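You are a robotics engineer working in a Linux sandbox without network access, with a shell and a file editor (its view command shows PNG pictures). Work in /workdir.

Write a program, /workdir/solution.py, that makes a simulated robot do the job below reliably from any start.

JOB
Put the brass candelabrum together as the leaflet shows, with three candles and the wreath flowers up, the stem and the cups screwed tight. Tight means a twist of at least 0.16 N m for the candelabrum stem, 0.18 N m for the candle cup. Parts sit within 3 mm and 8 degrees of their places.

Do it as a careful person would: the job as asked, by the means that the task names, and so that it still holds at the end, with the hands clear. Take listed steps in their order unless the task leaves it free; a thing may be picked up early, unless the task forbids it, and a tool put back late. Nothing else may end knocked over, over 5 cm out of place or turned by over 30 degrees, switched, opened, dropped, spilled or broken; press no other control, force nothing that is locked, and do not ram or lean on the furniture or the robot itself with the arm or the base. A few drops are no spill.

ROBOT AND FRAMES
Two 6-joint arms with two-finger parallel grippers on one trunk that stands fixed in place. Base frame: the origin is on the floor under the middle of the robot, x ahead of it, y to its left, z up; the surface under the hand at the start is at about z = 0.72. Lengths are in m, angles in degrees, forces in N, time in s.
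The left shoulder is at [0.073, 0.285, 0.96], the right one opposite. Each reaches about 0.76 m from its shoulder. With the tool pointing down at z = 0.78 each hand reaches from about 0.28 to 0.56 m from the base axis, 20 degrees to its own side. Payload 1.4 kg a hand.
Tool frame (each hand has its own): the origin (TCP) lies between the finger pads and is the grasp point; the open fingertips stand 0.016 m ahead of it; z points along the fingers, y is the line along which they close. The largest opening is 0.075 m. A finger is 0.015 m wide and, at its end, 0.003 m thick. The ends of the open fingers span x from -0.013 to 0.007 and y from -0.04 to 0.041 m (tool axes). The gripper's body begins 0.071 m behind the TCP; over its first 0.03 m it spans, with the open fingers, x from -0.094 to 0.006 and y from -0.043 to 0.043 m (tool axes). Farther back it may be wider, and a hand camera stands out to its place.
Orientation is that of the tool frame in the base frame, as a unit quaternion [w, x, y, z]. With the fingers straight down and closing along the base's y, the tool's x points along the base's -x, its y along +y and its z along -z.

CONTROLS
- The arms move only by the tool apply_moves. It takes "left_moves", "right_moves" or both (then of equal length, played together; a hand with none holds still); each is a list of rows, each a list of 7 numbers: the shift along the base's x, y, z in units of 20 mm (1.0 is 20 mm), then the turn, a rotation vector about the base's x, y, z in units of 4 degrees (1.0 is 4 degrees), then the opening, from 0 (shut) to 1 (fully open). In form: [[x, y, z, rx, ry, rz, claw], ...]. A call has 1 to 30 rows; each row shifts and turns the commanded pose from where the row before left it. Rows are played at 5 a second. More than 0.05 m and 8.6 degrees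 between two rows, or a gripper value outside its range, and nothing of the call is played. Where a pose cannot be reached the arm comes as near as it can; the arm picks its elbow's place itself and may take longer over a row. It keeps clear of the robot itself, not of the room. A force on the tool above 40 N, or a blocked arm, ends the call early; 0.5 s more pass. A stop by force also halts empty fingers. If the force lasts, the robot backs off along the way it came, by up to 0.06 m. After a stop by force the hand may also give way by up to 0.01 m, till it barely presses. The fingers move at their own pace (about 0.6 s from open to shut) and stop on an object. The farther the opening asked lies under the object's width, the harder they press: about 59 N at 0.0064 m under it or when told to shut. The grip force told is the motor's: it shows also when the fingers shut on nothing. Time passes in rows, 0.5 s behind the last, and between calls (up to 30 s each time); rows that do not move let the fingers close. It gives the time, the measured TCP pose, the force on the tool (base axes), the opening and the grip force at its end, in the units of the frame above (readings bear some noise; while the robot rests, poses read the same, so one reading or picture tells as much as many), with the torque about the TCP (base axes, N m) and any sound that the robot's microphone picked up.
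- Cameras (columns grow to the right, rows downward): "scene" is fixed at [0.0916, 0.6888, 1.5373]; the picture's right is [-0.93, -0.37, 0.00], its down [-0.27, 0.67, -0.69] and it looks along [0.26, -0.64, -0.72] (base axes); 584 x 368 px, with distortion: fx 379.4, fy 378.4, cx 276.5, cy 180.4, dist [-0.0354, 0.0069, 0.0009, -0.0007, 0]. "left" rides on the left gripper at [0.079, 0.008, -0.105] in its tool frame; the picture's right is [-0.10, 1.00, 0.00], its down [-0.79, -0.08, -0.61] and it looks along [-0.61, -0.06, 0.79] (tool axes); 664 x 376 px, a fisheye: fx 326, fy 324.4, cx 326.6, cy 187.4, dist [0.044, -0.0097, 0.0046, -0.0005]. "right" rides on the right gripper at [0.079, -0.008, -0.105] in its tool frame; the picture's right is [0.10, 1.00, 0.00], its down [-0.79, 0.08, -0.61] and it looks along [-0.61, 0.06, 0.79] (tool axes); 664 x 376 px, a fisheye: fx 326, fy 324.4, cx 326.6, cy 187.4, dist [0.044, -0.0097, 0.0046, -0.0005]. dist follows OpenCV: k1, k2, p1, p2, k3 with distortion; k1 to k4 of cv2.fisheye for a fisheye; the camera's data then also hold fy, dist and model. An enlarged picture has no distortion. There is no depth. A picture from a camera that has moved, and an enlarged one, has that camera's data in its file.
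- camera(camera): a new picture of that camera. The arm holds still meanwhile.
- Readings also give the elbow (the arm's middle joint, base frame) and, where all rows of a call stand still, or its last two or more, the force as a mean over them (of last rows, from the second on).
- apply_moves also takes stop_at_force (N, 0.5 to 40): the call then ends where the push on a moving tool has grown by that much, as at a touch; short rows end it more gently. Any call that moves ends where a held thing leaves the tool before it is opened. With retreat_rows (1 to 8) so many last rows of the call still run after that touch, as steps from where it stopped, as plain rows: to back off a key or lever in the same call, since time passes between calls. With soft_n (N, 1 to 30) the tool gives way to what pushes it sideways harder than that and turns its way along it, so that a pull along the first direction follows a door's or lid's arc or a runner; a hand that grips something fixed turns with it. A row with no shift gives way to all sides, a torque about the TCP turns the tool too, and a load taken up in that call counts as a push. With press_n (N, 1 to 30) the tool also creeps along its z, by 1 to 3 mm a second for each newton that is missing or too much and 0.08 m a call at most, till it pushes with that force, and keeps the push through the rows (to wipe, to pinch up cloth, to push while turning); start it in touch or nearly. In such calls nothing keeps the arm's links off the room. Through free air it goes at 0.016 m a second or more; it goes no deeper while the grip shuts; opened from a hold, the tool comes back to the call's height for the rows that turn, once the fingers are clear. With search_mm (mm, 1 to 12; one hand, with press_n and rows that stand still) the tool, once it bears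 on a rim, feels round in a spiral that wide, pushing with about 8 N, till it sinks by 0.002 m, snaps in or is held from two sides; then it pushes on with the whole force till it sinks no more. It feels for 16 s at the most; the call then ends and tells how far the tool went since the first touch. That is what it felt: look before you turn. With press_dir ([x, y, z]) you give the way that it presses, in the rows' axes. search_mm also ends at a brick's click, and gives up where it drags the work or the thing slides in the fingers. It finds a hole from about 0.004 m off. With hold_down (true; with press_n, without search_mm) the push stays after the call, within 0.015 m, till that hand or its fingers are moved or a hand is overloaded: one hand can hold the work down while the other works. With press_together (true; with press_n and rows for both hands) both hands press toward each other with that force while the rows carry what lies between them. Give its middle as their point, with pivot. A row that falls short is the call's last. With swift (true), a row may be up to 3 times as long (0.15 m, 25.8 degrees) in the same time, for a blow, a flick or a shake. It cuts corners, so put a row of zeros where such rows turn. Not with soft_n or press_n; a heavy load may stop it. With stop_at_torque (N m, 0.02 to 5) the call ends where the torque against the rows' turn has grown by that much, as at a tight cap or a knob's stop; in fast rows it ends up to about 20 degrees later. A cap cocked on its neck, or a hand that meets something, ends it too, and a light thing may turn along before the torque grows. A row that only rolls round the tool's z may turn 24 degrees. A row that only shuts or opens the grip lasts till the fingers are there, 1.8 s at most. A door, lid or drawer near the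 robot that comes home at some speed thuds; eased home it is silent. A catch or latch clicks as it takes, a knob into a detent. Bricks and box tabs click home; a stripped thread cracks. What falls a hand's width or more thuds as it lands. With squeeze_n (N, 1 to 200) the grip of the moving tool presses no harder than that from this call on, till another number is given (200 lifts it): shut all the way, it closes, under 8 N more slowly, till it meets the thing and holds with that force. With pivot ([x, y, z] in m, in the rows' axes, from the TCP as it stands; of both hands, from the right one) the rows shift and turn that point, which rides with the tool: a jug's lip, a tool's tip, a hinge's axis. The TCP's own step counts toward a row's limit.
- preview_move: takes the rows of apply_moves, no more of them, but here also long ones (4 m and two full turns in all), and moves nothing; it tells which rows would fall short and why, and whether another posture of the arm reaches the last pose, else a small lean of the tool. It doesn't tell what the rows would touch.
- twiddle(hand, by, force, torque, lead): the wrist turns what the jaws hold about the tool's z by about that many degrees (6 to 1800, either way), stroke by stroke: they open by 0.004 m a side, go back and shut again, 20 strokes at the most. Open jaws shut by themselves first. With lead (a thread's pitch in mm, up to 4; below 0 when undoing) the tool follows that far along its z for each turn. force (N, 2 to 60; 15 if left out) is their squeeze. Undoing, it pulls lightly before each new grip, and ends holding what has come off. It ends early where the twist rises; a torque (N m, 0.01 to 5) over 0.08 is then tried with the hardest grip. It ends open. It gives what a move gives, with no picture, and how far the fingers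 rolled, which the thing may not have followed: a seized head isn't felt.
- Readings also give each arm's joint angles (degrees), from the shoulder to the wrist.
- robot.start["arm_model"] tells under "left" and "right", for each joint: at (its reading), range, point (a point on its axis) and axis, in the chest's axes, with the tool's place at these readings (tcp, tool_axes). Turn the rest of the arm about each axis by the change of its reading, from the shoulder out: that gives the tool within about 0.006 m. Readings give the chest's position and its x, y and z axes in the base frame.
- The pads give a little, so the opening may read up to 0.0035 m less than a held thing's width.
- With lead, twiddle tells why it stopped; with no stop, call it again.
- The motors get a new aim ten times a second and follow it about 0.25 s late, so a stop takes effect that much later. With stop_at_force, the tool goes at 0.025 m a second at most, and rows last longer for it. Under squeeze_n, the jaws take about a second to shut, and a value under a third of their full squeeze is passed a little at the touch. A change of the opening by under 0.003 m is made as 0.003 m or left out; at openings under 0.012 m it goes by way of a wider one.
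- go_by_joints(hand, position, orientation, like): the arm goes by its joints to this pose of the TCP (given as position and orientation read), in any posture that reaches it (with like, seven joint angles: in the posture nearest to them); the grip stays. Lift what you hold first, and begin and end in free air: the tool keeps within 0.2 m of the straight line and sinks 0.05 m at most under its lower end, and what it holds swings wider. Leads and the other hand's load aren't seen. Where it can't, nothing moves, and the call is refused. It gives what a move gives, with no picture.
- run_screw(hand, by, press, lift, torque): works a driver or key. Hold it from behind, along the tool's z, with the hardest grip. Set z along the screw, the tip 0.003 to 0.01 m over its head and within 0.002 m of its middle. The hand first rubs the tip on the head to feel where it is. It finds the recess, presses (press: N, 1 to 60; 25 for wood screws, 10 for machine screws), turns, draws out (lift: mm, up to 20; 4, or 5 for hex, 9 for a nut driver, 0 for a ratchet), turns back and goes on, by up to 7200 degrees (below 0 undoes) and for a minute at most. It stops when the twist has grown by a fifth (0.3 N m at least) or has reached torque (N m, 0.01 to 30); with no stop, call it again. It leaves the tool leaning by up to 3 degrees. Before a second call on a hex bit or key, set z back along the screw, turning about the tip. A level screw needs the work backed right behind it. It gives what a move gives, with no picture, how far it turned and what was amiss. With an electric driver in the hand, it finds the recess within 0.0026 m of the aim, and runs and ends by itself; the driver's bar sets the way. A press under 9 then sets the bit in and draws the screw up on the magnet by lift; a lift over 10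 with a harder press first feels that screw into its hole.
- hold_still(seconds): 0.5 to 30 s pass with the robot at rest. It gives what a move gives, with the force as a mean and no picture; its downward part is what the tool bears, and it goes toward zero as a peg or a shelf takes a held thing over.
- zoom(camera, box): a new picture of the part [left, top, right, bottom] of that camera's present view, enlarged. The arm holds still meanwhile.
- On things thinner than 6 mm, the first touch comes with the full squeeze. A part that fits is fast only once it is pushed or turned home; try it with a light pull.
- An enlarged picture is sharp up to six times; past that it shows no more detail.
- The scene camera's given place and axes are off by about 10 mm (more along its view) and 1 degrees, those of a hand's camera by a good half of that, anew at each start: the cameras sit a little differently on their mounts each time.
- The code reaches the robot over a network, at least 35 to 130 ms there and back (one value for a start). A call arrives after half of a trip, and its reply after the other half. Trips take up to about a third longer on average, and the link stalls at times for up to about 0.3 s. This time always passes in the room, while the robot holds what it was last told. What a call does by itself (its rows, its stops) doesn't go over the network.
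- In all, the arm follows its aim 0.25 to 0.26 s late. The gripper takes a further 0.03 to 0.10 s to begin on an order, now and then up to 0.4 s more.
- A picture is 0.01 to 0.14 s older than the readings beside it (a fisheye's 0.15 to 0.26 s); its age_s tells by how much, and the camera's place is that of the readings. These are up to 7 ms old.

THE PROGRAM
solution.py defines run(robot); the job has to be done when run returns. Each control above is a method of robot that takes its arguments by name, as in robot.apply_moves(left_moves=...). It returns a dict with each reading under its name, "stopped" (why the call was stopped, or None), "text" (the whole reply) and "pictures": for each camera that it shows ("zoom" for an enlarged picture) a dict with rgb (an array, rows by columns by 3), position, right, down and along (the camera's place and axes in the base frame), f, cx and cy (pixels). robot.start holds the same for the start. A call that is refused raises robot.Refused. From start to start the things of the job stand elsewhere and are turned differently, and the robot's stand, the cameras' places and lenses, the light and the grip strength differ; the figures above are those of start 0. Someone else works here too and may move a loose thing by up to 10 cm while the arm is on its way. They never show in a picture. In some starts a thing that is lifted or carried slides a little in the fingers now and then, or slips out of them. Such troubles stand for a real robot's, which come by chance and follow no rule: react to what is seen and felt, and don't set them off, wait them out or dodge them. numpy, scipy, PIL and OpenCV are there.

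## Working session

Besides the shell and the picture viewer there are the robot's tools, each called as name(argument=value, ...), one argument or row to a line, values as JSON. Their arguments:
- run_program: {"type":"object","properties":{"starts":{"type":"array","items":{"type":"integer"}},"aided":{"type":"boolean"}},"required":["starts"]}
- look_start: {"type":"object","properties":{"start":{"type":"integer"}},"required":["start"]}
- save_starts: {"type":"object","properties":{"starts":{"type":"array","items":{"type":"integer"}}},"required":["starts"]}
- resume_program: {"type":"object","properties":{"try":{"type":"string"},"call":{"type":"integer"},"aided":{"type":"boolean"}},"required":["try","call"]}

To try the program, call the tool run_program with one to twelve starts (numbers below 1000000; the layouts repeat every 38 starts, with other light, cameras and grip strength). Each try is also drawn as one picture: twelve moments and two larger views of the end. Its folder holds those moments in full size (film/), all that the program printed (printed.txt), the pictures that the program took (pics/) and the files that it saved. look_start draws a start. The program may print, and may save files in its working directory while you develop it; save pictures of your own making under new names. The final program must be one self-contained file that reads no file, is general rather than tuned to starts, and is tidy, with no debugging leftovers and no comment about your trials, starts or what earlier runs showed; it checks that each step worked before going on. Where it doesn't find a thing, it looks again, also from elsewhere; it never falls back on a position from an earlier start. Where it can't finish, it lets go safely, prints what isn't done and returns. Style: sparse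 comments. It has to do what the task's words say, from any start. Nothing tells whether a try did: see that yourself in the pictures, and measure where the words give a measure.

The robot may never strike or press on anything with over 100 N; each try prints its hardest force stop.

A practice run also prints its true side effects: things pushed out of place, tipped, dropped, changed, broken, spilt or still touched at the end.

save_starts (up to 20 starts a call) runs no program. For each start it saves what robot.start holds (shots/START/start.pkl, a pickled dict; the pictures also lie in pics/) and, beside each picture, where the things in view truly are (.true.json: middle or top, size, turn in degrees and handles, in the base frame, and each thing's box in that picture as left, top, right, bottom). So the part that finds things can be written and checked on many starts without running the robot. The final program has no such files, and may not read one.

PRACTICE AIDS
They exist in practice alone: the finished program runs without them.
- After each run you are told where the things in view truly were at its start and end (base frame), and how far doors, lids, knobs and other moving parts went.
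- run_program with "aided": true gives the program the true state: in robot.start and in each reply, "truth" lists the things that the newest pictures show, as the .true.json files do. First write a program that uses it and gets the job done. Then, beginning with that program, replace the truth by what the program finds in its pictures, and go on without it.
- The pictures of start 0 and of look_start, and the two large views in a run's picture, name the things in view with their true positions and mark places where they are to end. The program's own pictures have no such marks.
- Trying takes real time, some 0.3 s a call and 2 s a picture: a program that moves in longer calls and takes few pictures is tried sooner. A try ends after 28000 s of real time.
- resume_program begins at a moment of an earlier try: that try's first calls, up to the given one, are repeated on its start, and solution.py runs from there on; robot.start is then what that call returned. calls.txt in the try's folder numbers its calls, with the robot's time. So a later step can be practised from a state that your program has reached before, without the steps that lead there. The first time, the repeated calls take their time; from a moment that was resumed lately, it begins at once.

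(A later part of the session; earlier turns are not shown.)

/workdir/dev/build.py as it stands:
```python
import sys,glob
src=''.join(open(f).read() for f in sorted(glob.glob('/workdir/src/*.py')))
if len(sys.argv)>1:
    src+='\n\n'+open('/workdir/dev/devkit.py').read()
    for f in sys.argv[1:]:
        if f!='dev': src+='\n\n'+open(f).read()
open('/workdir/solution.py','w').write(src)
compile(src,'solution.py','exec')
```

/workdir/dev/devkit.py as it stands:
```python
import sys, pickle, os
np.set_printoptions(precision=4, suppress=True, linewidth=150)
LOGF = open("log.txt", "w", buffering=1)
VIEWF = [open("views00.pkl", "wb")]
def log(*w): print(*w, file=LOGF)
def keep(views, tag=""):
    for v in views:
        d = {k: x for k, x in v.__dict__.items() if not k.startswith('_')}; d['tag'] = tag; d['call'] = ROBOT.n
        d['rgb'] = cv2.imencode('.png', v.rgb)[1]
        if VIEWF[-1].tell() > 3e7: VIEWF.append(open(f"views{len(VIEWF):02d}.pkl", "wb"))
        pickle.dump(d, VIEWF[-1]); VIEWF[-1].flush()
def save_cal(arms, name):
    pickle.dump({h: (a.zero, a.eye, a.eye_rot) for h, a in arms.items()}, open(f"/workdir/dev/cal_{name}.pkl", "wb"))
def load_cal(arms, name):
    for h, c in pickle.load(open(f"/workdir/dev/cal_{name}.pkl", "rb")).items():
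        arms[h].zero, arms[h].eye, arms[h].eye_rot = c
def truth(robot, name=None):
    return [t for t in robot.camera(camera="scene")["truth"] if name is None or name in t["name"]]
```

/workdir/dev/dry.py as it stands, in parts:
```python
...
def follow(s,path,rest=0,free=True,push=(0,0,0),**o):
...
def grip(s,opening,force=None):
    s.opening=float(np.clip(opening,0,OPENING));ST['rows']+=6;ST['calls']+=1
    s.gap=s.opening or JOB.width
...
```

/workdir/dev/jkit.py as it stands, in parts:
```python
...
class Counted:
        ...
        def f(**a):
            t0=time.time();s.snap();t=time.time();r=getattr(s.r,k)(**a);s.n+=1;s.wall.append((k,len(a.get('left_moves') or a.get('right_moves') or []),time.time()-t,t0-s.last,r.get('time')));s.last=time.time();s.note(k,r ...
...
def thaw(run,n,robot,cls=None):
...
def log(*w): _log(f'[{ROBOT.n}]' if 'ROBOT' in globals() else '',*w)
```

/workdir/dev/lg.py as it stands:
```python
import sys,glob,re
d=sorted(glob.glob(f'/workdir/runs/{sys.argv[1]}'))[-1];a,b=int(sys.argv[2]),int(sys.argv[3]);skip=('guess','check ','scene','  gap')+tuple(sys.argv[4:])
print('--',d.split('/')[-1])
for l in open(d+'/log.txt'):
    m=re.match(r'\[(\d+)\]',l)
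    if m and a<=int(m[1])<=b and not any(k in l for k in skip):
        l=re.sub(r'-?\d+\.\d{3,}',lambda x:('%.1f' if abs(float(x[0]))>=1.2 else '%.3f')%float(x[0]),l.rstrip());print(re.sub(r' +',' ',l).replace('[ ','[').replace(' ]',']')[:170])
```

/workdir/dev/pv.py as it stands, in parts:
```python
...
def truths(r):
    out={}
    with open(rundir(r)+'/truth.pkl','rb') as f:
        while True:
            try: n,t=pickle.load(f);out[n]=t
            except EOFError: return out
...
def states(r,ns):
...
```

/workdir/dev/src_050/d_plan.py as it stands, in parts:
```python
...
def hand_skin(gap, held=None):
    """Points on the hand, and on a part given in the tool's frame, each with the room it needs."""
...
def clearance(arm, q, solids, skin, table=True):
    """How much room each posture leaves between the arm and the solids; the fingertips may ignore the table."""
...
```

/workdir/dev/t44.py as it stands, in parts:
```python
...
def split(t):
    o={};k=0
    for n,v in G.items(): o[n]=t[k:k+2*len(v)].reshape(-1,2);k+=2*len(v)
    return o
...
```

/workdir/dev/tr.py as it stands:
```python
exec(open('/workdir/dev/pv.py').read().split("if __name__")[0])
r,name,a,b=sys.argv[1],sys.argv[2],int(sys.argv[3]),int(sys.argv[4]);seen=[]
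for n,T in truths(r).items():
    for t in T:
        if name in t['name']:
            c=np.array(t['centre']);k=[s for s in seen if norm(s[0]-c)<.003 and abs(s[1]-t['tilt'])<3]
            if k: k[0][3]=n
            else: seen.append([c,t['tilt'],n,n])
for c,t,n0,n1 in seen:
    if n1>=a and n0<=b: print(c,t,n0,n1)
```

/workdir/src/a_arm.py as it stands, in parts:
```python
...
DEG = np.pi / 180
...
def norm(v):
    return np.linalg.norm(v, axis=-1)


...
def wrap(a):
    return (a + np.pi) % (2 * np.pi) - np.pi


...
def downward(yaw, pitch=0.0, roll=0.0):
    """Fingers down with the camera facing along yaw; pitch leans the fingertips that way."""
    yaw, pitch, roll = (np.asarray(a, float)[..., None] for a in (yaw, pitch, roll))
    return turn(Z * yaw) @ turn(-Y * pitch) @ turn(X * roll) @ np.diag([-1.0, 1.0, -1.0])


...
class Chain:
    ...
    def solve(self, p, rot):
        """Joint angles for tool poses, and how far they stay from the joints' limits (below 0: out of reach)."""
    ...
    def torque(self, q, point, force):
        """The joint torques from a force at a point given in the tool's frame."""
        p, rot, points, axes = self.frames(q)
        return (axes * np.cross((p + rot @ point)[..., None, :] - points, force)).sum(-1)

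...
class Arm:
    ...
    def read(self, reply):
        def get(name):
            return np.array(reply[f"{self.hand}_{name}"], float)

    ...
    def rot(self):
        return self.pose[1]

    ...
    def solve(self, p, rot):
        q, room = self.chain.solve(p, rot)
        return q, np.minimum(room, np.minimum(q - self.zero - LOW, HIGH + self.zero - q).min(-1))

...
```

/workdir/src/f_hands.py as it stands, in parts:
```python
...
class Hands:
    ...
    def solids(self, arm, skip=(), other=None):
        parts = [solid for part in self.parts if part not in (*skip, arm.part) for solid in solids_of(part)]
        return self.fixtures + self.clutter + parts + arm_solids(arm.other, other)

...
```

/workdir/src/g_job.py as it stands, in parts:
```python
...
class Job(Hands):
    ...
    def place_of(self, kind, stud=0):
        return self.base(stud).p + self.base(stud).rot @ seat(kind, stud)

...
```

```bash
cd /workdir && ls runs/052_start8 runs/052_start8/film; sed -n '358,408p' runs/052_start8/calls.txt | cut -c1-170 | head -60
```

```text
runs/052_start8:
calls.txt
film
film.png
hidden.pkl
log.txt
pics
printed.txt
solution.py
states.pkl
truth.pkl
views00.pkl
views01.pkl
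views02.pkl
views03.pkl
wall.pkl

runs/052_start8/film:
00_0s.png
01_43s.png
02_84s.png
03_154s.png
04_245s.png
05_372s.png
06_527s.png
07_732s.png
08_1033s.png
09_1215s.png
10_1432s.png
11_1665s.png
358 717.0 s apply_moves
359 718.3 s apply_moves
360 720.0 s apply_moves
361 724.1 s apply_moves
362 725.4 s apply_moves
363 732.1 s apply_moves
364 733.0 s apply_moves
365 734.5 s apply_moves
366 736.5 s apply_moves
367 737.6 s apply_moves
368 746.4 s apply_moves
369 747.7 s apply_moves
370 754.4 s apply_moves
371 756.4 s apply_moves
372 757.5 s apply_moves
373 770.3 s apply_moves
374 771.6 s apply_moves
375 778.0 s apply_moves
376 780.3 s apply_moves
377 781.4 s apply_moves
378 792.2 s apply_moves
379 793.5 s apply_moves
380 799.9 s apply_moves
381 802.0 s apply_moves
382 803.1 s apply_moves
383 814.7 s apply_moves
384 816.0 s apply_moves
385 822.5 s apply_moves
386 824.5 s apply_moves
387 825.6 s apply_moves
388 837.3 s apply_moves
389 838.5 s apply_moves
390 845.0 s apply_moves
391 847.2 s apply_moves
392 848.3 s apply_moves
393 857.4 s apply_moves
394 858.4 s apply_moves
395 859.5 s apply_moves
396 860.9 s apply_moves
397 866.8 s apply_moves
398 867.9 s apply_moves
399 869.0 s apply_moves
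400 870.4 s apply_moves
401 873.8 s apply_moves
402 875.0 s apply_moves
403 876.8 s apply_moves
404 880.9 s apply_moves
405 882.0 s apply_moves
406 888.6 s apply_moves
407 888.8 s zoom
408 890.7 s apply_moves
```

```bash
cd /workdir && cat > dev/t48.py <<'E'
exec(open('/workdir/dev/pv.py').read().split("if __name__")[0])
r=sys.argv[1];S=states(r,range(int(sys.argv[2]),int(sys.argv[3])+1));last=None
import re
for n,j in S.items():
    a=max(j.arms,key=lambda a:a.reply['time']);t=a.reply['text']
    if a.reply['time']==last: continue
    last=a.reply['time'];snd=[l[:90] for l in t.splitlines() if re.search('sound|thud|click|heard|crack',l)]
    print(n,a.hand[0],np.round(a.p,3),'F',a.force,'clr',round(float(clearance(a,a.q,j.solids(a),hand_skin(a.gap)))*1e3,1),snd or '',(a.reply['stopped'] or '')[:40])
E
python3 dev/t48.py 052_start8 352 368; python3 dev/t48.py 052_start8 369 407 | grep "'"; python3 dev/pv.py 4 052_start8:349,357; python3 - <<'E'
import cv2,numpy as np
a=cv2.imread('/workdir/pics/s.png');b=cv2.imread('/workdir/runs/052_start8/film/07_732s.png');print(b.shape)
b=cv2.resize(b,(900,int(b.shape[0]*900/b.shape[1])));cv2.imwrite('/workdir/pics/s.png',np.vstack([a,np.pad(b,((0,0),(0,900),(0,0)))]))
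E
```

```text
352 l [ 0.323 -0.017  0.874] F [-3.1  0.7  2.9] clr 4.1  
355 l [ 0.323 -0.018  0.875] F [ 6.  -1.3  0.4] clr 4.7  
358 l [ 0.322 -0.018  0.875] F [-1.5  1.5 -1.1] clr -2.6  
359 l [ 0.323 -0.018  0.875] F [ 3.5 -0.5  0.2] clr 2.1  
360 l [0.34  0.006 0.908] F [-1.2  0.2 -1.1] clr 21.6  
361 l [0.253 0.389 1.   ] F [4.3 0.2 3.9] clr 24.0  
362 r [ 0.353 -0.096  0.9  ] F [-1.5 -0.8  1.1] clr 24.0  
363 r [ 0.319 -0.019  0.914] F [-0.1  0.4  1.5] clr 19.9  
364 r [ 0.319 -0.019  0.914] F [1.  0.3 1.5] clr 19.9  
365 r [ 0.321 -0.018  0.882] F [-0.1  0.5  1.7] clr 4.3  
366 r [ 0.32  -0.02   0.878] F [0.2 0.5 0.7] clr -2.4  
367 r [ 0.32  -0.02   0.878] F [0.  0.2 0.8] clr -2.4  
368 r [ 0.321 -0.021  0.877] F [-0.7 -0.1 -0.5] clr -2.3  
(400, 640, 3)
```

View /workdir/pics/s.png

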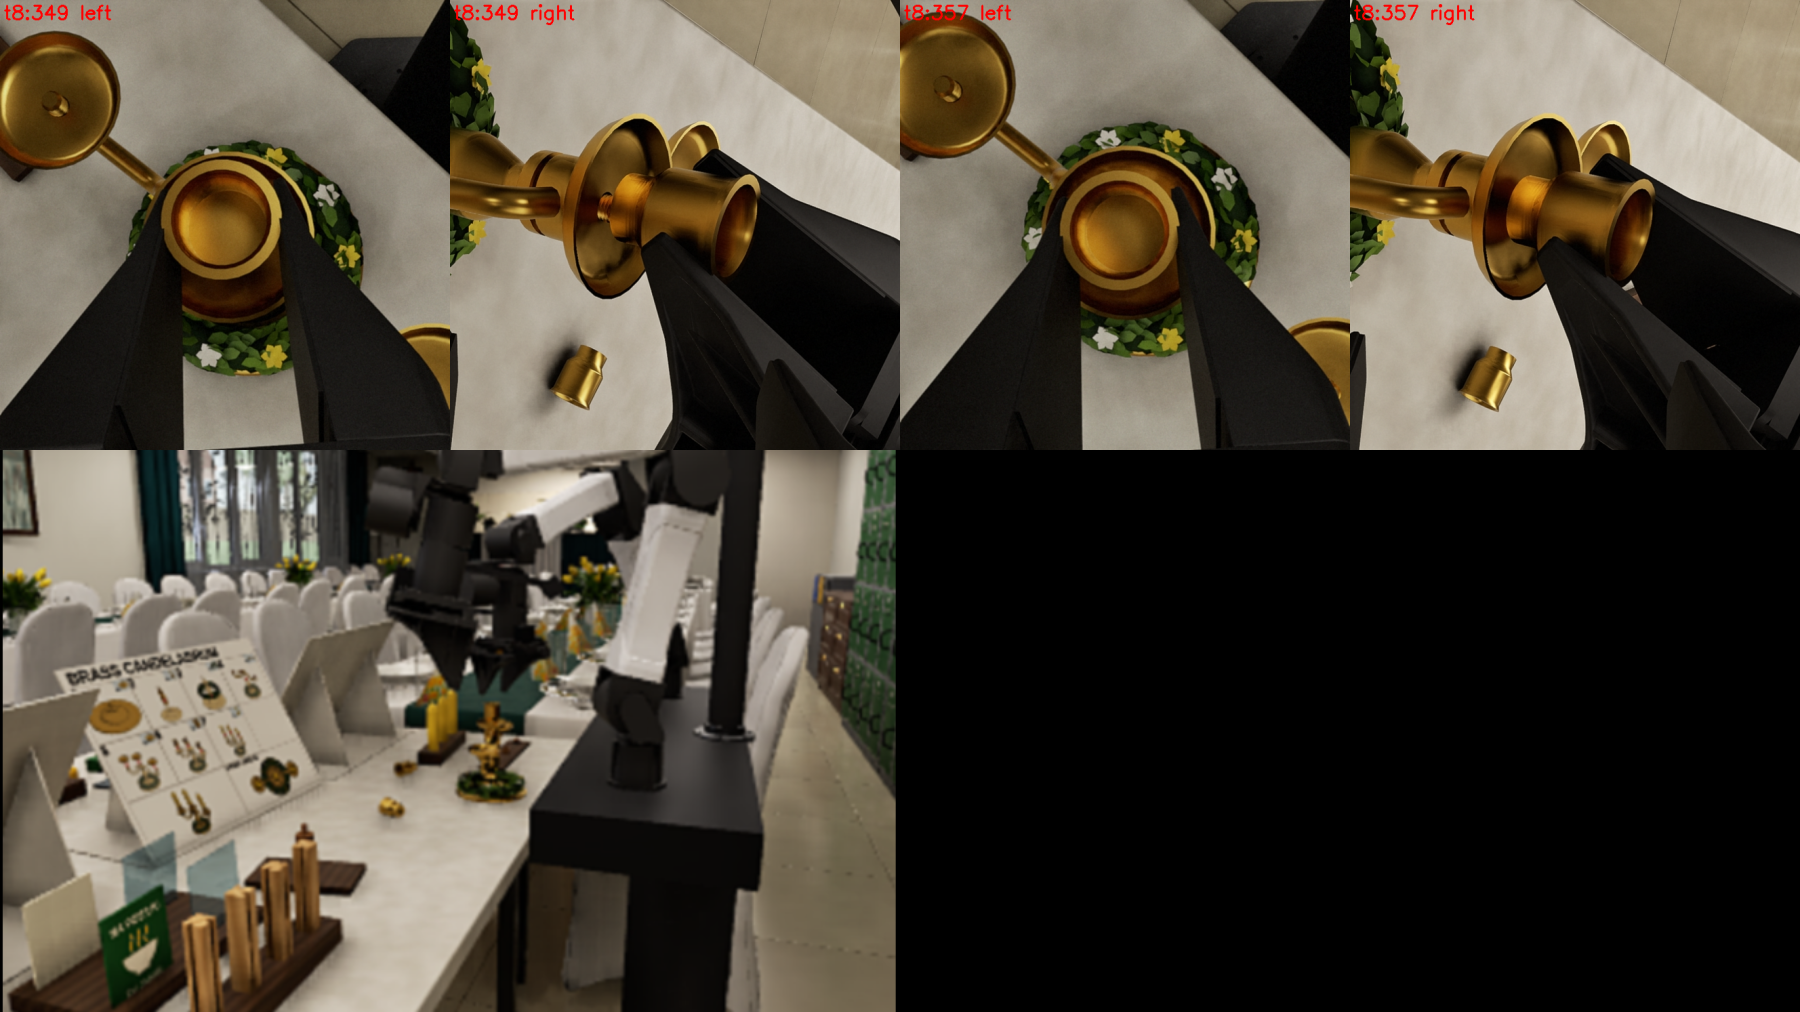

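```bash
cd /workdir && python3 dev/t48.py 052_start8 393 409; python3 - <<'E'
exec(open('/workdir/dev/pv.py').read().split("if __name__")[0])
S=states('052_start8',[397,401,406]);print(S[397].arms[1].reply['text'][:900]);print(S[397].arms[1].reply.keys())
for n,T in truths('052_start8').items():
    if n in(357,407,410,412): print(n,[(t['name'][-5:],t['centre'],t['yaw'],t['tilt']) for t in T if 'cup' in t['name'] or 'cross' in t['name'] or t['tilt']>170])
E
```

```text
393 r [ 0.321 -0.02   0.876] F [-3.2 -1.6  0.2] clr -3.4  stopped in row 22 (right hand): the torq
394 r [ 0.321 -0.02   0.876] F [-2.3 -0.4  0.2] clr -3.4  
395 r [ 0.321 -0.02   0.876] F [-2.  -1.9  0.1] clr -3.4  
396 r [ 0.321 -0.02   0.876] F [ 0.2 -3.4 13.6] clr -2.8  
397 r [ 0.321 -0.02   0.877] F [-2.1  0.5 -0.4] clr -2.8  stopped in row 14 (right hand): the torq
398 r [ 0.321 -0.02   0.877] F [-1.2  0.1  0.3] clr -2.8  
399 r [ 0.321 -0.02   0.877] F [-0.5  0.3 -0.3] clr -2.8  
400 r [ 0.321 -0.02   0.876] F [ 4.8  2.4 15. ] clr -2.9  
401 r [ 0.321 -0.02   0.877] F [ 0.1  0.5 -0.1] clr -2.8  stopped in row 8 (right hand): the torqu
402 r [ 0.321 -0.02   0.877] F [0.6 1.4 1.3] clr 4.6  
403 r [ 0.322 -0.02   0.923] F [ 0.7  0.7 -1.7] clr 24.0  
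404 r [ 0.252 -0.389  0.999] F [ 1.6  1.  -0.3] clr 24.0  
405 l [0.253 0.388 0.999] F [ 0.1 -0.4  0.2] clr 24.0  
406 l [ 0.511 -0.061  0.778] F [-7.7  4.9  0.1] clr 10.9  
408 l [ 0.511 -0.061  0.778] F [-7.2  4.5  1.4] clr 10.9  
409 l [ 0.515 -0.05   0.822] F [-1.4 -0.3 -0.7] clr 8.4  
time: 866.8
left_position: [0.2668, 0.3901, 1.0017]
left_orientation: [0.134, -0.221, 0.966, 0.025]
left_contact_force: [1.1, 1.0, 0.4]
left_torque: [0.0, 0.0, -0.01]
left_finger_gap: 0.039
left_grasp_force: 0.2
left_joint angles: [-24.1, -14.7, 0.0, 111.6, 67.5, 89.8, 1.8]
left_elbow: [0.017, 0.2811, 1.2151]
right_position: [0.3313, -0.0199, 0.8757]
right_orientation: [0.015, 0.05, 0.999, 0.008]
right_contact_force: [-2.1, 0.5, -0.4]
right_torque: [0.02, -0.04, -0.1]
right_finger_gap: 0.0275
right_grasp_force: 45.2
right_joint angles: [41.4, 33.6, 0.0, 84.6, 59.9, 90.6, 47.1]
right_elbow: [0.1851, -0.1898, 1.1798]
right joints allow a turn about the tool's z of: [70.0, -170.0]
chest position: [0.0, 0.0, 0.9598]
chest axes: [[1.0, 0.0, 0.0], [0.0, 1.0, 0.0], [0.0, 0.0, 1.0]]
stopped in row 14 (right hand): the torque grew by the amount asked; the commanded pose is now the measured one
dict_keys(['stopped', 'text', 'time', 'left_position', 'left_orientation', 'left_contact_force', 'left_torque', 'left_finger_gap', 'left_grasp_force', 'left_joint angles', 'left_elbow', 'right_position', 'right_orientation', 'right_contact_force', 'right_torque', 'right_finger_gap', 'right_grasp_force', 'right_joint angles', 'right_elbow', "right joints allow a turn about the tool's z of", 'chest position', 'chest axes', 'stopped in row 14 (right hand)', 'truth', 'pictures'])
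357 [('s arm', [0.331, -0.024, 0.806], -83.0, 0), ('e cup', [0.33, -0.024, 0.862], 51.0, 0), ('e cup', [0.511, -0.075, 0.734], -119.0, 90), ('e cup', [0.445, 0.152, 0.735], -119.0, 90)]
407 [('s arm', [0.331, -0.024, 0.806], -83.0, 0), ('p pan', [0.482, -0.124, 0.726], -107.0, 180), ('e cup', [0.331, -0.024, 0.858], 36.0, 0), ('e cup', [0.511, -0.075, 0.734], -119.0, 90), ('e cup', [0.445, 0.152, 0.735], -119.0, 90)]
```

```bash
cd /workdir && printf 'def run(robot):\n    pass\n' > solution.py
```

```text
(no output)
```

resume_program(
  try="052_start8",
  call=403,
  aided=true,
)

```text
start 8: the program ran to its end; ended at 877 s after 0 calls; force stops 0; side effects: none; picture: runs/053_start8/film.png
truly, at the start (base frame, m): candelabrum foot middle [0.33, -0.024, 0.738], turned -77.0 degrees; box wreath middle [0.344, 0.234, 0.73], turned 128.0 degrees; cross arm middle [0.462, 0.414, 0.771], turned 10.0 degrees; drip pan middle [0.284, -0.148, 0.726], turned 169.0 degrees; table candle middle [0.495, -0.18, 0.783], turned -87.0 degrees; drip pan middle [0.411, -0.271, 0.728], turned 8.0 degrees; table candle middle [0.499, -0.255, 0.783], turned -87.0 degrees; drip pan middle [0.456, -0.413, 0.726], turned -121.0 degrees; table candle middle [0.503, -0.33, 0.783], turned -87.0 degrees; candelabrum stem middle [0.504, 0.297, 0.734], turned -44.0 degrees; candle cup middle [0.445, 0.06, 0.734], turned -81.0 degrees; candle cup middle [0.511, -0.075, 0.734], turned -119.0 degrees; candle cup middle [0.448, -0.009, 0.734], turned -172.0 degrees; drip pan board middle [0.365, -0.261, 0.731], turned -91.0 degrees; candle block middle [0.499, -0.255, 0.733], turned -87.0 degrees; branch stand middle [0.462, 0.414, 0.759], turned -80.0 degrees
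truly, at the end (base frame, m): candelabrum foot middle [0.331, -0.024, 0.738], turned -77.0 degrees; box wreath middle [0.331, -0.024, 0.736], turned 136.0 degrees; cross arm middle [0.331, -0.024, 0.806], turned -83.0 degrees; drip pan middle [0.319, 0.063, 0.819], turned -60.0 degrees; table candle middle [0.495, -0.18, 0.783], turned -87.0 degrees; drip pan middle [0.33, -0.023, 0.843], turned 60.0 degrees; table candle middle [0.499, -0.255, 0.783], turned -87.0 degrees; drip pan middle [0.482, -0.124, 0.726], turned -107.0 degrees; table candle middle [0.503, -0.33, 0.783], turned -87.0 degrees; candelabrum stem middle [0.331, -0.024, 0.796], turned 52.0 degrees; candle cup middle [0.331, -0.024, 0.858], turned 36.0 degrees; candle cup middle [0.511, -0.075, 0.734], turned -119.0 degrees; candle cup middle [0.445, 0.152, 0.735], turned -119.0 degrees; grooved post middle [0.37, 0.57, 0.784], turned 0.0 degrees; drip pan board middle [0.365, -0.261, 0.731], turned -91.0 degrees; branch stand middle [0.46, 0.412, 0.759], turned -80.0 degrees
```

resume_program(
  try="052_start8",
  call=365,
  aided=true,
)

```text
start 8: the program ran to its end; ended at 735 s after 0 calls; force stops 0; side effects: none; picture: runs/054_start8/film.png
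truly, at the start (base frame, m): candelabrum foot middle [0.33, -0.024, 0.738], turned -77.0 degrees; box wreath middle [0.344, 0.234, 0.73], turned 128.0 degrees; cross arm middle [0.462, 0.414, 0.771], turned 10.0 degrees; drip pan middle [0.284, -0.148, 0.726], turned 169.0 degrees; table candle middle [0.495, -0.18, 0.783], turned -87.0 degrees; drip pan middle [0.411, -0.271, 0.728], turned 8.0 degrees; table candle middle [0.499, -0.255, 0.783], turned -87.0 degrees; drip pan middle [0.456, -0.413, 0.726], turned -121.0 degrees; table candle middle [0.503, -0.33, 0.783], turned -87.0 degrees; candelabrum stem middle [0.504, 0.297, 0.734], turned -44.0 degrees; candle cup middle [0.445, 0.06, 0.734], turned -81.0 degrees; candle cup middle [0.511, -0.075, 0.734], turned -119.0 degrees; candle cup middle [0.448, -0.009, 0.734], turned -172.0 degrees; drip pan board middle [0.365, -0.261, 0.731], turned -91.0 degrees; candle block middle [0.499, -0.255, 0.733], turned -87.0 degrees; branch stand middle [0.462, 0.414, 0.759], turned -80.0 degrees
truly, at the end (base frame, m): candelabrum foot middle [0.331, -0.024, 0.738], turned -77.0 degrees; box wreath middle [0.331, -0.025, 0.736], turned 135.0 degrees; cross arm middle [0.331, -0.024, 0.806], turned -83.0 degrees; drip pan middle [0.32, 0.063, 0.819], turned -61.0 degrees; table candle middle [0.495, -0.18, 0.783], turned -87.0 degrees; drip pan middle [0.33, -0.024, 0.843], turned 60.0 degrees; table candle middle [0.499, -0.255, 0.783], turned -87.0 degrees; drip pan middle [0.341, -0.111, 0.819], turned -91.0 degrees; table candle middle [0.503, -0.33, 0.783], turned -87.0 degrees; candelabrum stem middle [0.331, -0.024, 0.796], turned 52.0 degrees; candle cup middle [0.331, -0.024, 0.862], turned 51.0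 degrees; candle cup middle [0.511, -0.075, 0.734], turned -119.0 degrees; candle cup middle [0.445, 0.152, 0.735], turned -119.0 degrees; drip pan board middle [0.365, -0.261, 0.731], turned -91.0 degrees; grooved post middle [0.37, 0.57, 0.784], turned 0.0 degrees; candle block middle [0.499, -0.255, 0.733], turned -87.0 degrees
```

```bash
cd /workdir && python3 - <<'E'
exec(open('/workdir/dev/pv.py').read().split("if __name__")[0])
S=states('052_start8',range(365,404))
for n,j in S.items():
    r=j.arms[1].reply
    print(n,[(t['name'][-3:],t['centre'],t['yaw'],t['tilt']) for t in r['truth'] if 'cross' in t['name'] or t['name']=='drip pan' and t['centre'][1]<-.05],list(r['pictures']))
E
```

```text
365 [('arm', [0.331, -0.024, 0.806], -83.0, 0), ('pan', [0.341, -0.111, 0.819], -91.0, 0)] []
366 [('arm', [0.331, -0.024, 0.806], -83.0, 0), ('pan', [0.341, -0.111, 0.819], -91.0, 0)] []
367 [('arm', [0.331, -0.024, 0.806], -83.0, 0), ('pan', [0.341, -0.111, 0.819], -91.0, 0)] []
368 [('arm', [0.331, -0.024, 0.806], -83.0, 0), ('pan', [0.341, -0.111, 0.819], -91.0, 0)] []
369 [('arm', [0.331, -0.024, 0.806], -83.0, 0), ('pan', [0.341, -0.111, 0.819], -91.0, 0)] []
370 [('arm', [0.331, -0.024, 0.806], -83.0, 0), ('pan', [0.341, -0.111, 0.819], -91.0, 0)] []
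371 [('arm', [0.331, -0.024, 0.806], -83.0, 0), ('pan', [0.341, -0.111, 0.819], -91.0, 0)] []
372 [('arm', [0.331, -0.024, 0.806], -83.0, 0), ('pan', [0.341, -0.111, 0.819], -91.0, 0)] []
373 [('arm', [0.331, -0.024, 0.806], -83.0, 0), ('pan', [0.341, -0.111, 0.819], -91.0, 0)] []
374 [('arm', [0.331, -0.024, 0.806], -83.0, 0), ('pan', [0.341, -0.111, 0.819], -91.0, 0)] []
375 [('arm', [0.331, -0.024, 0.806], -83.0, 0), ('pan', [0.341, -0.111, 0.819], -91.0, 0)] []
376 [('arm', [0.331, -0.024, 0.806], -83.0, 0), ('pan', [0.341, -0.111, 0.819], -91.0, 0)] []
377 [('arm', [0.331, -0.024, 0.806], -83.0, 0), ('pan', [0.341, -0.111, 0.819], -91.0, 0)] []
378 [('arm', [0.331, -0.024, 0.806], -83.0, 0), ('pan', [0.341, -0.111, 0.819], -91.0, 0)] []
379 [('arm', [0.331, -0.024, 0.806], -83.0, 0), ('pan', [0.341, -0.111, 0.819], -91.0, 0)] []
380 [('arm', [0.331, -0.024, 0.806], -83.0, 0), ('pan', [0.341, -0.111, 0.819], -91.0, 0)] []
381 [('arm', [0.331, -0.024, 0.806], -83.0, 0), ('pan', [0.341, -0.111, 0.819], -91.0, 0)] []
382 [('arm', [0.331, -0.024, 0.806], -83.0, 0), ('pan', [0.341, -0.111, 0.819], -91.0, 0)] []
383 [('arm', [0.331, -0.024, 0.806], -83.0, 0), ('pan', [0.341, -0.111, 0.819], -91.0, 0)] []
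384 [('arm', [0.331, -0.024, 0.806], -83.0, 0), ('pan', [0.341, -0.111, 0.819], -91.0, 0)] []
385 [('arm', [0.331, -0.024, 0.806], -83.0, 0), ('pan', [0.341, -0.111, 0.819], -91.0, 0)] []
386 [('arm', [0.331, -0.024, 0.806], -83.0, 0), ('pan', [0.341, -0.111, 0.819], -91.0, 0)] []
387 [('arm', [0.331, -0.024, 0.806], -83.0, 0), ('pan', [0.341, -0.111, 0.819], -91.0, 0)] []
388 [('arm', [0.331, -0.024, 0.806], -83.0, 0), ('pan', [0.341, -0.111, 0.819], -91.0, 0)] []
389 [('arm', [0.331, -0.024, 0.806], -83.0, 0), ('pan', [0.341, -0.111, 0.819], -91.0, 0)] []
390 [('arm', [0.331, -0.024, 0.806], -83.0, 0), ('pan', [0.341, -0.111, 0.819], -91.0, 0)] []
391 [('arm', [0.331, -0.024, 0.806], -83.0, 0), ('pan', [0.341, -0.111, 0.819], -91.0, 0)] []
392 [('arm', [0.331, -0.024, 0.806], -83.0, 0), ('pan', [0.341, -0.111, 0.819], -91.0, 0)] []
393 [('arm', [0.331, -0.024, 0.806], -82.0, 0), ('pan', [0.482, -0.124, 0.726], -107.0, 180)] []
394 [('arm', [0.331, -0.024, 0.806], -82.0, 0), ('pan', [0.482, -0.124, 0.726], -107.0, 180)] []
395 [('arm', [0.331, -0.024, 0.806], -82.0, 0), ('pan', [0.482, -0.124, 0.726], -107.0, 180)] []
396 [('arm', [0.331, -0.024, 0.806], -82.0, 0), ('pan', [0.482, -0.124, 0.726], -107.0, 180)] []
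397 [('arm', [0.331, -0.024, 0.806], -83.0, 0), ('pan', [0.482, -0.124, 0.726], -107.0, 180)] []
398 [('arm', [0.331, -0.024, 0.806], -83.0, 0), ('pan', [0.482, -0.124, 0.726], -107.0, 180)] []
399 [('arm', [0.331, -0.024, 0.806], -83.0, 0), ('pan', [0.482, -0.124, 0.726], -107.0, 180)] []
400 [('arm', [0.331, -0.024, 0.806], -83.0, 0), ('pan', [0.482, -0.124, 0.726], -107.0, 180)] []
401 [('arm', [0.331, -0.024, 0.806], -83.0, 0), ('pan', [0.482, -0.124, 0.726], -107.0, 180)] []
402 [('arm', [0.331, -0.024, 0.806], -83.0, 0), ('pan', [0.482, -0.124, 0.726], -107.0, 180)] []
403 [('arm', [0.331, -0.024, 0.806], -83.0, 0), ('pan', [0.482, -0.124, 0.726], -107.0, 180)] []
```

```bash
cd /workdir
python3 dev/lg.py 052_start6 75 160 watch measure stroke; python3 dev/lg.py 052_start6 760 875 watch;  python3 dev/tr.py 052_start6 'cup' 80 100;  python3 dev/tr.py 052_start6 'cup' 800 990 | tail -12
```

```text
-- 052_start6
[75] refine foot 1.0 [0.497 -0.313 0.160]
[75] == done ('foot', 0)
[75] room pan [0.350 0.036 0.720] [0.364 0.39 0.72]
[78] refine pan 1.0 [1.6 1.3 0.922]
[79] pick pan left [-1.5 1.033 -0.219] tilt 0.0 [-0. 0. 0.015]
[88] room cup [0.551 -0.032 0.734] [0.271 0.118 0.735]
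[92] refine cup 0.83 [-0.056 -0.269 -0.052]
[94] pick cup right [-1.5 0.390 -0.886] tilt 65.0 [-0.021 0. 0.013]
[98] !! setback ('stem', 0) the cup slipped out
-- 052_start6
[760] == done ('cup', 1)
[760] !! setback ('cup', -1) no loose cup is to be seen
[821] candelabrum 0.78 [-1.3 0.209 -0.580]
[821] plan cup -1 [np.float64(5.61), np.float64(9.71)] left [0.463 0.116 0.821] [0. 0. 1.]
[824] refine cup 1.0 [2.0 -0.603 -0.358]
[826] pick cup left [-0.213 -0.230 5.8] tilt 40.0 [-0.015 0. 0.018]
[829] !! setback ('cup', -1) the left arm finds no clear way
[861] candelabrum 0.77 [0.195 -1.3 1.2]
[866] measure cup 2 [0.27 0.47 0.61] 6.6 sd [1.7 3.4 3.3] hold [-5.3 0.1 0.7] [0.1 2.8 0.1] base [1.9 2.8 1.4] [-0.6 -0.4 -0.]
[868] measure cup 3 [0.18 0.48 0.62] 7.5 sd [1.6 3.3 3.1] hold [0.2 0.7 -0.9] [0.3 2.9 0.3] base [0.6 -1.1 -0.4] [-1.6 0.1 -1.]
[870] measure cup 4 [0.19 0.51 0.64] 7.2 sd [1.5 3.2 3.1] hold [0.2 0.6 -0.7] [0.1 2.8 0.1] base [0.5 -0. 1.1] [0.2 -0.1 0.5]
[870] !! setback ('cup', -1) the cup is not to be seen at its place
[0.366 0.157 0.734] 90 4 648
[ 0.272 -0.273  0.734] 90 4 425
[ 0.532 -0.051  0.734] 90 4 92
[0.685 0.    0.741] 0 106 958
[0.447 0.018 0.858] 0 656 958
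[ 0.429 -0.069  0.834] 0 766 958
```

```bash
cd /workdir && cat > dev/tr.py <<'E'
exec(open('/workdir/dev/pv.py').read().split("if __name__")[0])
r,name,a,b=sys.argv[1],sys.argv[2],int(sys.argv[3]),int(sys.argv[4]);seen=[];last=None
for n,j in states(r,range(a,b+1)).items():
    arm=max(j.arms,key=lambda a:a.reply['time'])
    if arm.reply['time']==last: continue
    last=arm.reply['time'];new=[]
    for t in arm.reply.get('truth',[]):
        if t['name'].endswith(name):
            c=np.array(t['centre'])
            if not any(norm(s[0]-c)<.002 and abs(s[1]-t['tilt'])<2 for s in seen): seen.append((c,t['tilt']));new.append((t['centre'],t['tilt']))
    if new: print(n,arm.hand[0],np.round(arm.p,3),arm.gap,new,(arm.reply['stopped'] or '')[:30],[l[:60] for l in arm.reply['text'].splitlines() if 'sound' in l or 'thud' in l] or '')
E
python3 dev/tr.py 052_start6 cup 93 104; python3 dev/tr.py 052_start6 cup 823 835; python3 dev/t48.py 052_start6 824 832;  grep '^\[82[6-9]' runs/052_start6/log.txt | cut -c1-150;  python3 dev/pv.py 4o 052_start6:870
```

```text
93 r [ 0.525 -0.039  0.736] 0.043 [([0.366, 0.157, 0.734], 90), ([0.272, -0.273, 0.734], 90), ([0.532, -0.051, 0.734], 90)]  
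97 r [ 0.53  -0.037  0.78 ] 0.0282 [([0.535, -0.047, 0.778], 91)]  
98 r [ 0.513 -0.018  0.818] 0.0 [([0.685, 0.0, 0.741], 0)] stopped in row 5 (right hand): 
823 l [0.417 0.539 0.78 ] 0.043 [([0.429, -0.069, 0.834], 0), ([0.446, 0.018, 0.858], 0), ([0.685, 0.0, 0.741], 0)]  
824 l [0.417 0.539 0.78 ] F [-2.8  0.6  2.2] clr 0.4  
825 l [0.424 0.538 0.748] F [-9.2 -1.5  5.9] clr 1.4  
826 l [0.424 0.538 0.748] F [-5.4 -0.9  4.1] clr 1.4  
827 l [0.425 0.539 0.748] F [-4.7 -1.5  3.8] clr -5.5  
828 l [0.425 0.539 0.748] F [-5.  -0.3  3.9] clr -2.8  
829 l [0.427 0.538 0.783] F [ 3.6  0.8 -3. ] clr -3.4  
830 l [0.427 0.538 0.783] F [ 4.8  1.  -3.1] clr -3.4  
831 l [0.441 0.513 0.829] F [ 1.3  0.3 -2.8] clr 20.1  
832 r [ 0.253 -0.39   1.   ] F [-0.1  0.8 -1.5] clr 24.0  
[826] pick cup left [-0.2129 -0.2297  5.7589] tilt 40.0 [-0.0148  0.      0.0176]
[828]   gap 0.0231 51.1
[829] !! setback ('cup', -1) the left arm finds no clear way
```

View /workdir/pics/s.png

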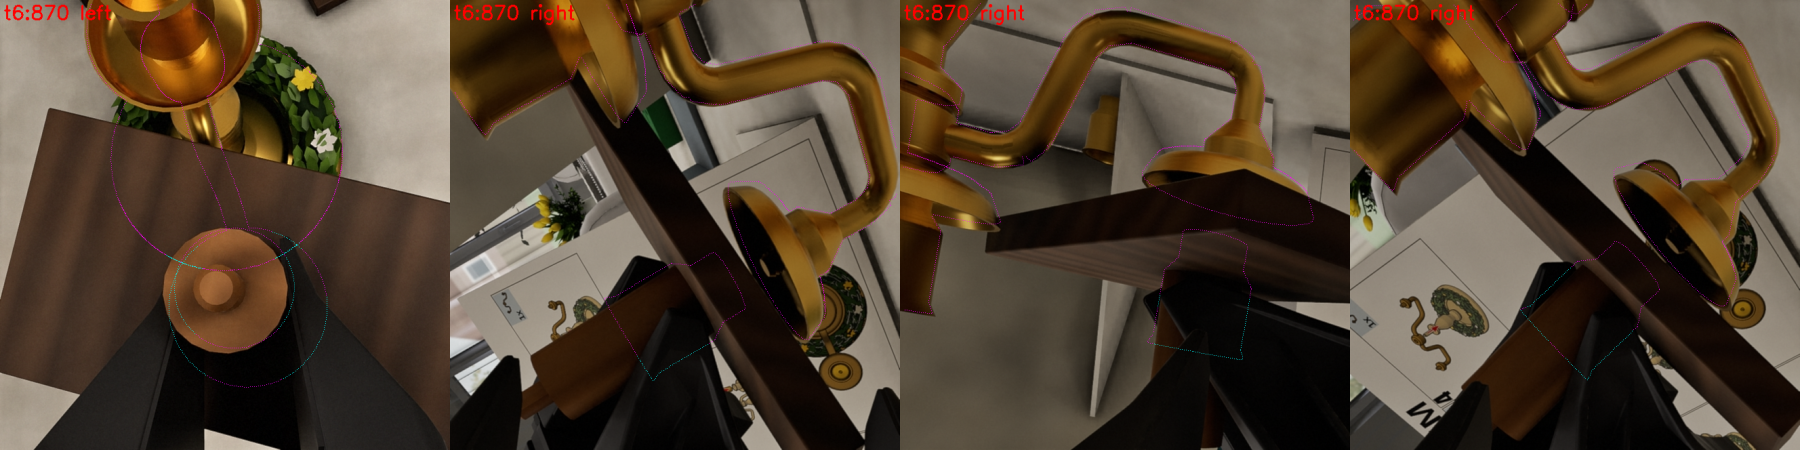

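```bash
cd /workdir && grep -H -i "slipped\|left the tool" runs/05[02]*/log.txt | cut -c1-150; python3 - <<'E'
exec(open('/workdir/dev/pv.py').read().split("if __name__")[0])
S=states('052_start6',[97,98]);r=S[98].arms[1].reply;print(r['text'][-330:]);print([t for t in r['truth'] if norm(np.array(t['centre'][:2])-[.685,0])<.2 and t['name']!='table candle'])
E
```

```text
runs/050_start10/log.txt:[251] !! setback ('pan', 1) the pan slipped out
runs/050_start11/log.txt:[108] !! setback ('stem', 0) the stem slipped out
runs/050_start11/log.txt:[627] !! setback ('pan', 1) the pan slipped out
runs/050_start11/log.txt:[697] !! setback ('pan', 1) the pan slipped out
runs/050_start11/log.txt:[697] STOPPED the pan slipped out
runs/050_start6/log.txt:[312] !! setback ('pan', 1) the pan slipped out
runs/050_start8/log.txt:[205] !! setback ('pan', 1) the pan slipped out
runs/050_start8/log.txt:[385] !! setback ('pan', 1) the pan slipped out
runs/052_start6/log.txt:[98] !! setback ('stem', 0) the cup slipped out
36.8, 95.0, 13.1]
right_elbow: [0.254, -0.1829, 1.1249]
right joints allow a turn about the tool's z of: [100.0, -130.0]
chest position: [0.0001, -0.0002, 0.9602]
chest axes: [[1.0, 0.0, 0.0], [0.0, 1.0, 0.0], [0.0, 0.0, 1.0]]
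stopped in row 5 (right hand): the held thing left the tool; the commanded pose is now the measured one
[{'name': 'candle cup', 'centre': [0.685, 0.0, 0.741], 'size': [0.029, 0.029, 0.036], 'yaw': 59.0, 'tilt': 0, 'foot_top_z': [0.723, 0.759]}, {'name': 'rattle leaflet', 'centre': [0.721, -0.11, 0.853], 'size': [0.42, 0.193, 0.265], 'yaw': 90.0, 'tilt': 0, 'foot_top_z': [0.72, 0.985]}]
```

```bash
cd /workdir && python3 dev/tr.py 050_start11 stem 104 109 | tail -3;  python3 dev/tr.py 050_start8 pan 199 206 | tail -3; python3 dev/tr.py 050_start10 pan 246 252 | tail -2; python3 dev/tr.py 050_start6 pan 306 313 | tail -2;  python3 dev/tr.py 050_start11 pan 622 628 | tail -2;  python3 dev/tr.py 050_start11 pan 692 698 | tail -2
```

```text
104 l [0.28  0.268 0.775] 0.044 [([0.292, 0.284, 0.734], 90)]  
199 r [ 0.449 -0.406  0.776] 0.0678 [([0.284, -0.148, 0.726], 0), ([0.411, -0.271, 0.728], 8), ([0.456, -0.413, 0.726], 0)]  
204 r [ 0.45  -0.406  0.778] 0.0264 [([0.455, -0.42, 0.726], 0)] stopped in row 6 (right hand): 
250 l [0.413 0.095 0.837] 0.0144 [([0.452, 0.128, 0.733], 27)]  
251 l [0.415 0.097 0.848] 0.0 [([0.453, 0.128, 0.726], 0)]  
310 r [ 0.43  -0.059  0.835] 0.0474 [([0.424, -0.068, 0.83], 2)]  
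312 r [ 0.428 -0.062  0.811] 0.0212 [([0.353, -0.02, 0.73], 20)] stopped in row 6 (right hand): 
```

```bash
cd /workdir && cat > dev/e61.py <<'E'
FROM,CALL='052_start8',392
def main(robot):
    job=thaw(FROM,CALL,robot);arm=job.arms[1];p=job.place_of('cup',0)+Z*.0343
    def yaw(): return 48*DEG+wrap(np.arctan2(-arm.rot[1,0],-arm.rot[0,0])-48*DEG)
    def say(tag):
        T=arm.reply['truth'];f=lambda t:(*np.round((np.array(t['centre'])-[.331,-.024,.8])*1e3).astype(int).tolist(),int(t['yaw']),t['tilt'])
        log(tag,round(yaw()/DEG),arm.torque[2],bool(arm.reply['stopped']),*[f(t) for t in T if t['name'] in('drip pan','cross arm') or t['name']=='candle cup' and t['centre'][2]>.8])
    def roll(end,step=7*DEG,**o):
        ys=np.linspace(yaw(),end,int(abs(end-yaw())/step)+2)[1:]
        return arm.follow(arm.solve(np.tile(p,(len(ys),1)),downward(ys))[0],free=False,**o)
    say('begin')
    for k in range(14):
        roll(-47*DEG,stop_at_torque=.1);say('tight')
        arm.grip(0,50);roll(yaw()+25*DEG,3*DEG);arm.grip(0,20);roll(135*DEG);say('loose')
E
python3 dev/build.py dev/jkit.py dev/e61.py
```

```text
(no output)
```

resume_program(
  try="052_start8",
  call=392,
  aided=true,
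)

```text
start 8: the program ran to its end; ended at 1079 s after 70 calls; force stops 0; side effects: candle cup0 is still touched; picture: runs/055_start8/film.png
truly, at the start (base frame, m): candelabrum foot middle [0.33, -0.024, 0.738], turned -77.0 degrees; box wreath middle [0.344, 0.234, 0.73], turned 128.0 degrees; cross arm middle [0.462, 0.414, 0.771], turned 10.0 degrees; drip pan middle [0.284, -0.148, 0.726], turned 169.0 degrees; table candle middle [0.495, -0.18, 0.783], turned -87.0 degrees; drip pan middle [0.411, -0.271, 0.728], turned 8.0 degrees; table candle middle [0.499, -0.255, 0.783], turned -87.0 degrees; drip pan middle [0.456, -0.413, 0.726], turned -121.0 degrees; table candle middle [0.503, -0.33, 0.783], turned -87.0 degrees; candelabrum stem middle [0.504, 0.297, 0.734], turned -44.0 degrees; candle cup middle [0.445, 0.06, 0.734], turned -81.0 degrees; candle cup middle [0.511, -0.075, 0.734], turned -119.0 degrees; candle cup middle [0.448, -0.009, 0.734], turned -172.0 degrees; drip pan board middle [0.365, -0.261, 0.731], turned -91.0 degrees; candle block middle [0.499, -0.255, 0.733], turned -87.0 degrees; branch stand middle [0.462, 0.414, 0.759], turned -80.0 degrees
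truly, at the end (base frame, m): candelabrum foot middle [0.33, -0.023, 0.738], turned -77.0 degrees; box wreath middle [0.331, -0.025, 0.736], turned 135.0 degrees; cross arm middle [0.33, -0.023, 0.806], turned -81.0 degrees; drip pan middle [0.405, 0.064, 0.726], turned 146.0 degrees; table candle middle [0.495, -0.18, 0.783], turned -87.0 degrees; drip pan middle [0.33, -0.023, 0.843], turned 63.0 degrees; table candle middle [0.499, -0.255, 0.783], turned -87.0 degrees; drip pan middle [0.343, -0.109, 0.819], turned -92.0 degrees; table candle middle [0.503, -0.33, 0.783], turned -87.0 degrees; candelabrum stem middle [0.33, -0.023, 0.796], turned 53.0 degrees; candle cup middle [0.33, -0.023, 0.858], turned -180.0 degrees; candle cup middle [0.511, -0.075, 0.734], turned -119.0 degrees; candle cup middle [0.445, 0.152, 0.735], turned -119.0 degrees; drip pan board middle [0.365, -0.261, 0.731], turned -91.0 degrees; grooved post middle [0.37, 0.57, 0.784], turned 0.0 degrees; candle block middle [0.499, -0.255, 0.733], turned -87.0 degrees
```

```bash
cd /workdir; cat runs/055*/log.txt | tr -d ,
```

```text
[392] begin 143 -0.04 False (0 0 6 -83 0) (-11 87 19 -61 0) (-1 0 43 60 0) (10 -87 19 -91 0) (-1 0 59 -172 0)
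[393] tight 3 -0.1 True (0 0 6 -83 0) (-11 87 19 -61 0) (-1 0 43 60 0) (10 -87 19 -91 0) (-1 0 58 48 0)
[397] loose 135 -0.11 False (0 0 6 -83 0) (-11 88 19 -61 0) (-1 0 43 60 0) (10 -87 19 -91 0) (-1 0 58 179 0)
[398] tight 8 -0.06 True (0 0 6 -83 0) (-11 87 19 -61 0) (-1 0 43 60 0) (10 -87 19 -91 0) (-1 0 58 52 0)
[402] loose 136 -0.07 False (0 0 6 -83 0) (-11 87 19 -61 0) (-1 0 43 60 0) (10 -87 19 -91 0) (-1 0 58 -180 0)
[403] tight 10 -0.07 True (0 0 6 -83 0) (-11 87 19 -61 0) (-1 1 43 59 0) (10 -88 19 -91 0) (0 0 58 53 0)
[407] loose 135 -0.07 False (0 0 6 -83 0) (-11 87 19 -61 0) (-1 1 43 59 0) (10 -88 19 -91 0) (0 0 58 179 0)
[408] tight 8 -0.05 True (0 0 6 -83 0) (-11 87 19 -61 0) (-1 1 43 59 0) (10 -88 19 -91 0) (0 0 58 52 0)
[412] loose 135 -0.09 False (0 0 6 -83 0) (-11 87 19 -61 0) (-1 1 43 59 0) (10 -87 19 -91 0) (0 0 58 179 0)
[413] tight 4 -0.09 True (0 0 6 -83 0) (-10 88 19 -62 0) (-1 1 43 58 0) (10 -88 19 -91 0) (0 0 58 49 0)
[417] loose 135 -0.09 False (0 0 6 -83 0) (-10 88 19 -62 0) (-1 1 43 58 0) (10 -88 19 -91 0) (-1 0 58 180 0)
[418] tight 6 -0.12 True (0 0 6 -83 0) (-10 88 19 -62 0) (-1 1 43 58 0) (10 -88 19 -91 0) (0 0 58 50 0)
[422] loose 135 -0.08 False (0 0 6 -83 0) (-10 88 19 -62 0) (-1 1 43 58 0) (10 -88 19 -91 0) (-1 0 58 180 0)
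[423] tight 7 -0.15 True (0 0 6 -83 0) (-10 88 19 -62 0) (-1 1 43 58 0) (10 -88 19 -91 0) (0 0 58 51 0)
[427] loose 136 -0.14 False (0 0 6 -83 0) (-10 88 19 -62 0) (-1 1 43 58 0) (10 -88 19 -91 0) (0 0 58 180 0)
[428] tight 5 -0.1 True (0 0 6 -83 0) (-10 88 19 -62 0) (-1 1 43 58 0) (10 -88 19 -91 0) (0 0 58 50 0)
[432] loose 135 -0.07 False (0 0 6 -83 0) (-10 88 19 -62 0) (-1 1 43 58 0) (10 -88 19 -91 0) (0 0 58 180 0)
[433] tight 4 -0.05 True (0 0 6 -83 0) (-10 88 19 -62 0) (-1 1 43 58 0) (10 -88 19 -91 0) (0 0 58 48 0)
[437] loose 136 -0.03 False (0 0 6 -83 0) (-10 88 19 -62 0) (-1 1 43 58 0) (10 -88 19 -91 0) (0 0 58 180 0)
[438] tight 7 -0.08 True (0 0 6 -83 0) (-10 88 19 -62 0) (-1 1 43 58 0) (10 -88 19 -91 0) (0 0 58 51 0)
[442] loose 135 -0.1 False (0 0 6 -82 0) (-12 87 19 -61 0) (0 0 43 60 0) (11 -87 19 -90 0) (0 0 58 178 0)
[443] tight 7 -0.1 True (0 0 6 -82 0) (-13 87 19 -61 0) (0 0 43 60 0) (11 -87 19 -89 0) (0 0 58 50 0)
[447] loose 135 -0.09 False (-1 1 6 -81 0) (74 88 -74 146 0) (-1 1 43 60 0) (12 -87 19 -89 0) (-1 0 58 179 0)
[448] tight 6 -0.1 True (-1 1 6 -81 0) (74 88 -74 146 0) (-1 1 43 63 0) (12 -87 19 -89 0) (-1 1 58 51 0)
[452] loose 136 -0.09 False (-1 1 6 -80 0) (74 88 -74 146 0) (-1 1 43 63 0) (15 -86 19 -88 0) (-1 1 58 178 0)
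[453] tight 8 -0.06 True (-1 1 6 -80 0) (74 88 -74 146 0) (-1 1 43 63 0) (15 -86 19 -88 0) (-1 0 58 51 0)
[457] loose 135 -0.07 False (-1 1 6 -80 0) (74 88 -74 146 0) (-1 1 43 64 0) (15 -86 19 -88 0) (-1 1 58 178 0)
[458] tight 12 -0.09 True (-1 1 6 -80 0) (74 88 -74 146 0) (-1 1 43 64 0) (15 -86 19 -88 0) (-1 0 58 56 0)
[462] loose 136 -0.08 False (-1 1 6 -81 0) (74 88 -74 146 0) (-1 1 43 63 0) (12 -85 19 -92 0) (-1 1 58 -180 0)
[462] wall {'apply_moves': (70 680)} rows 788 compute 1
```

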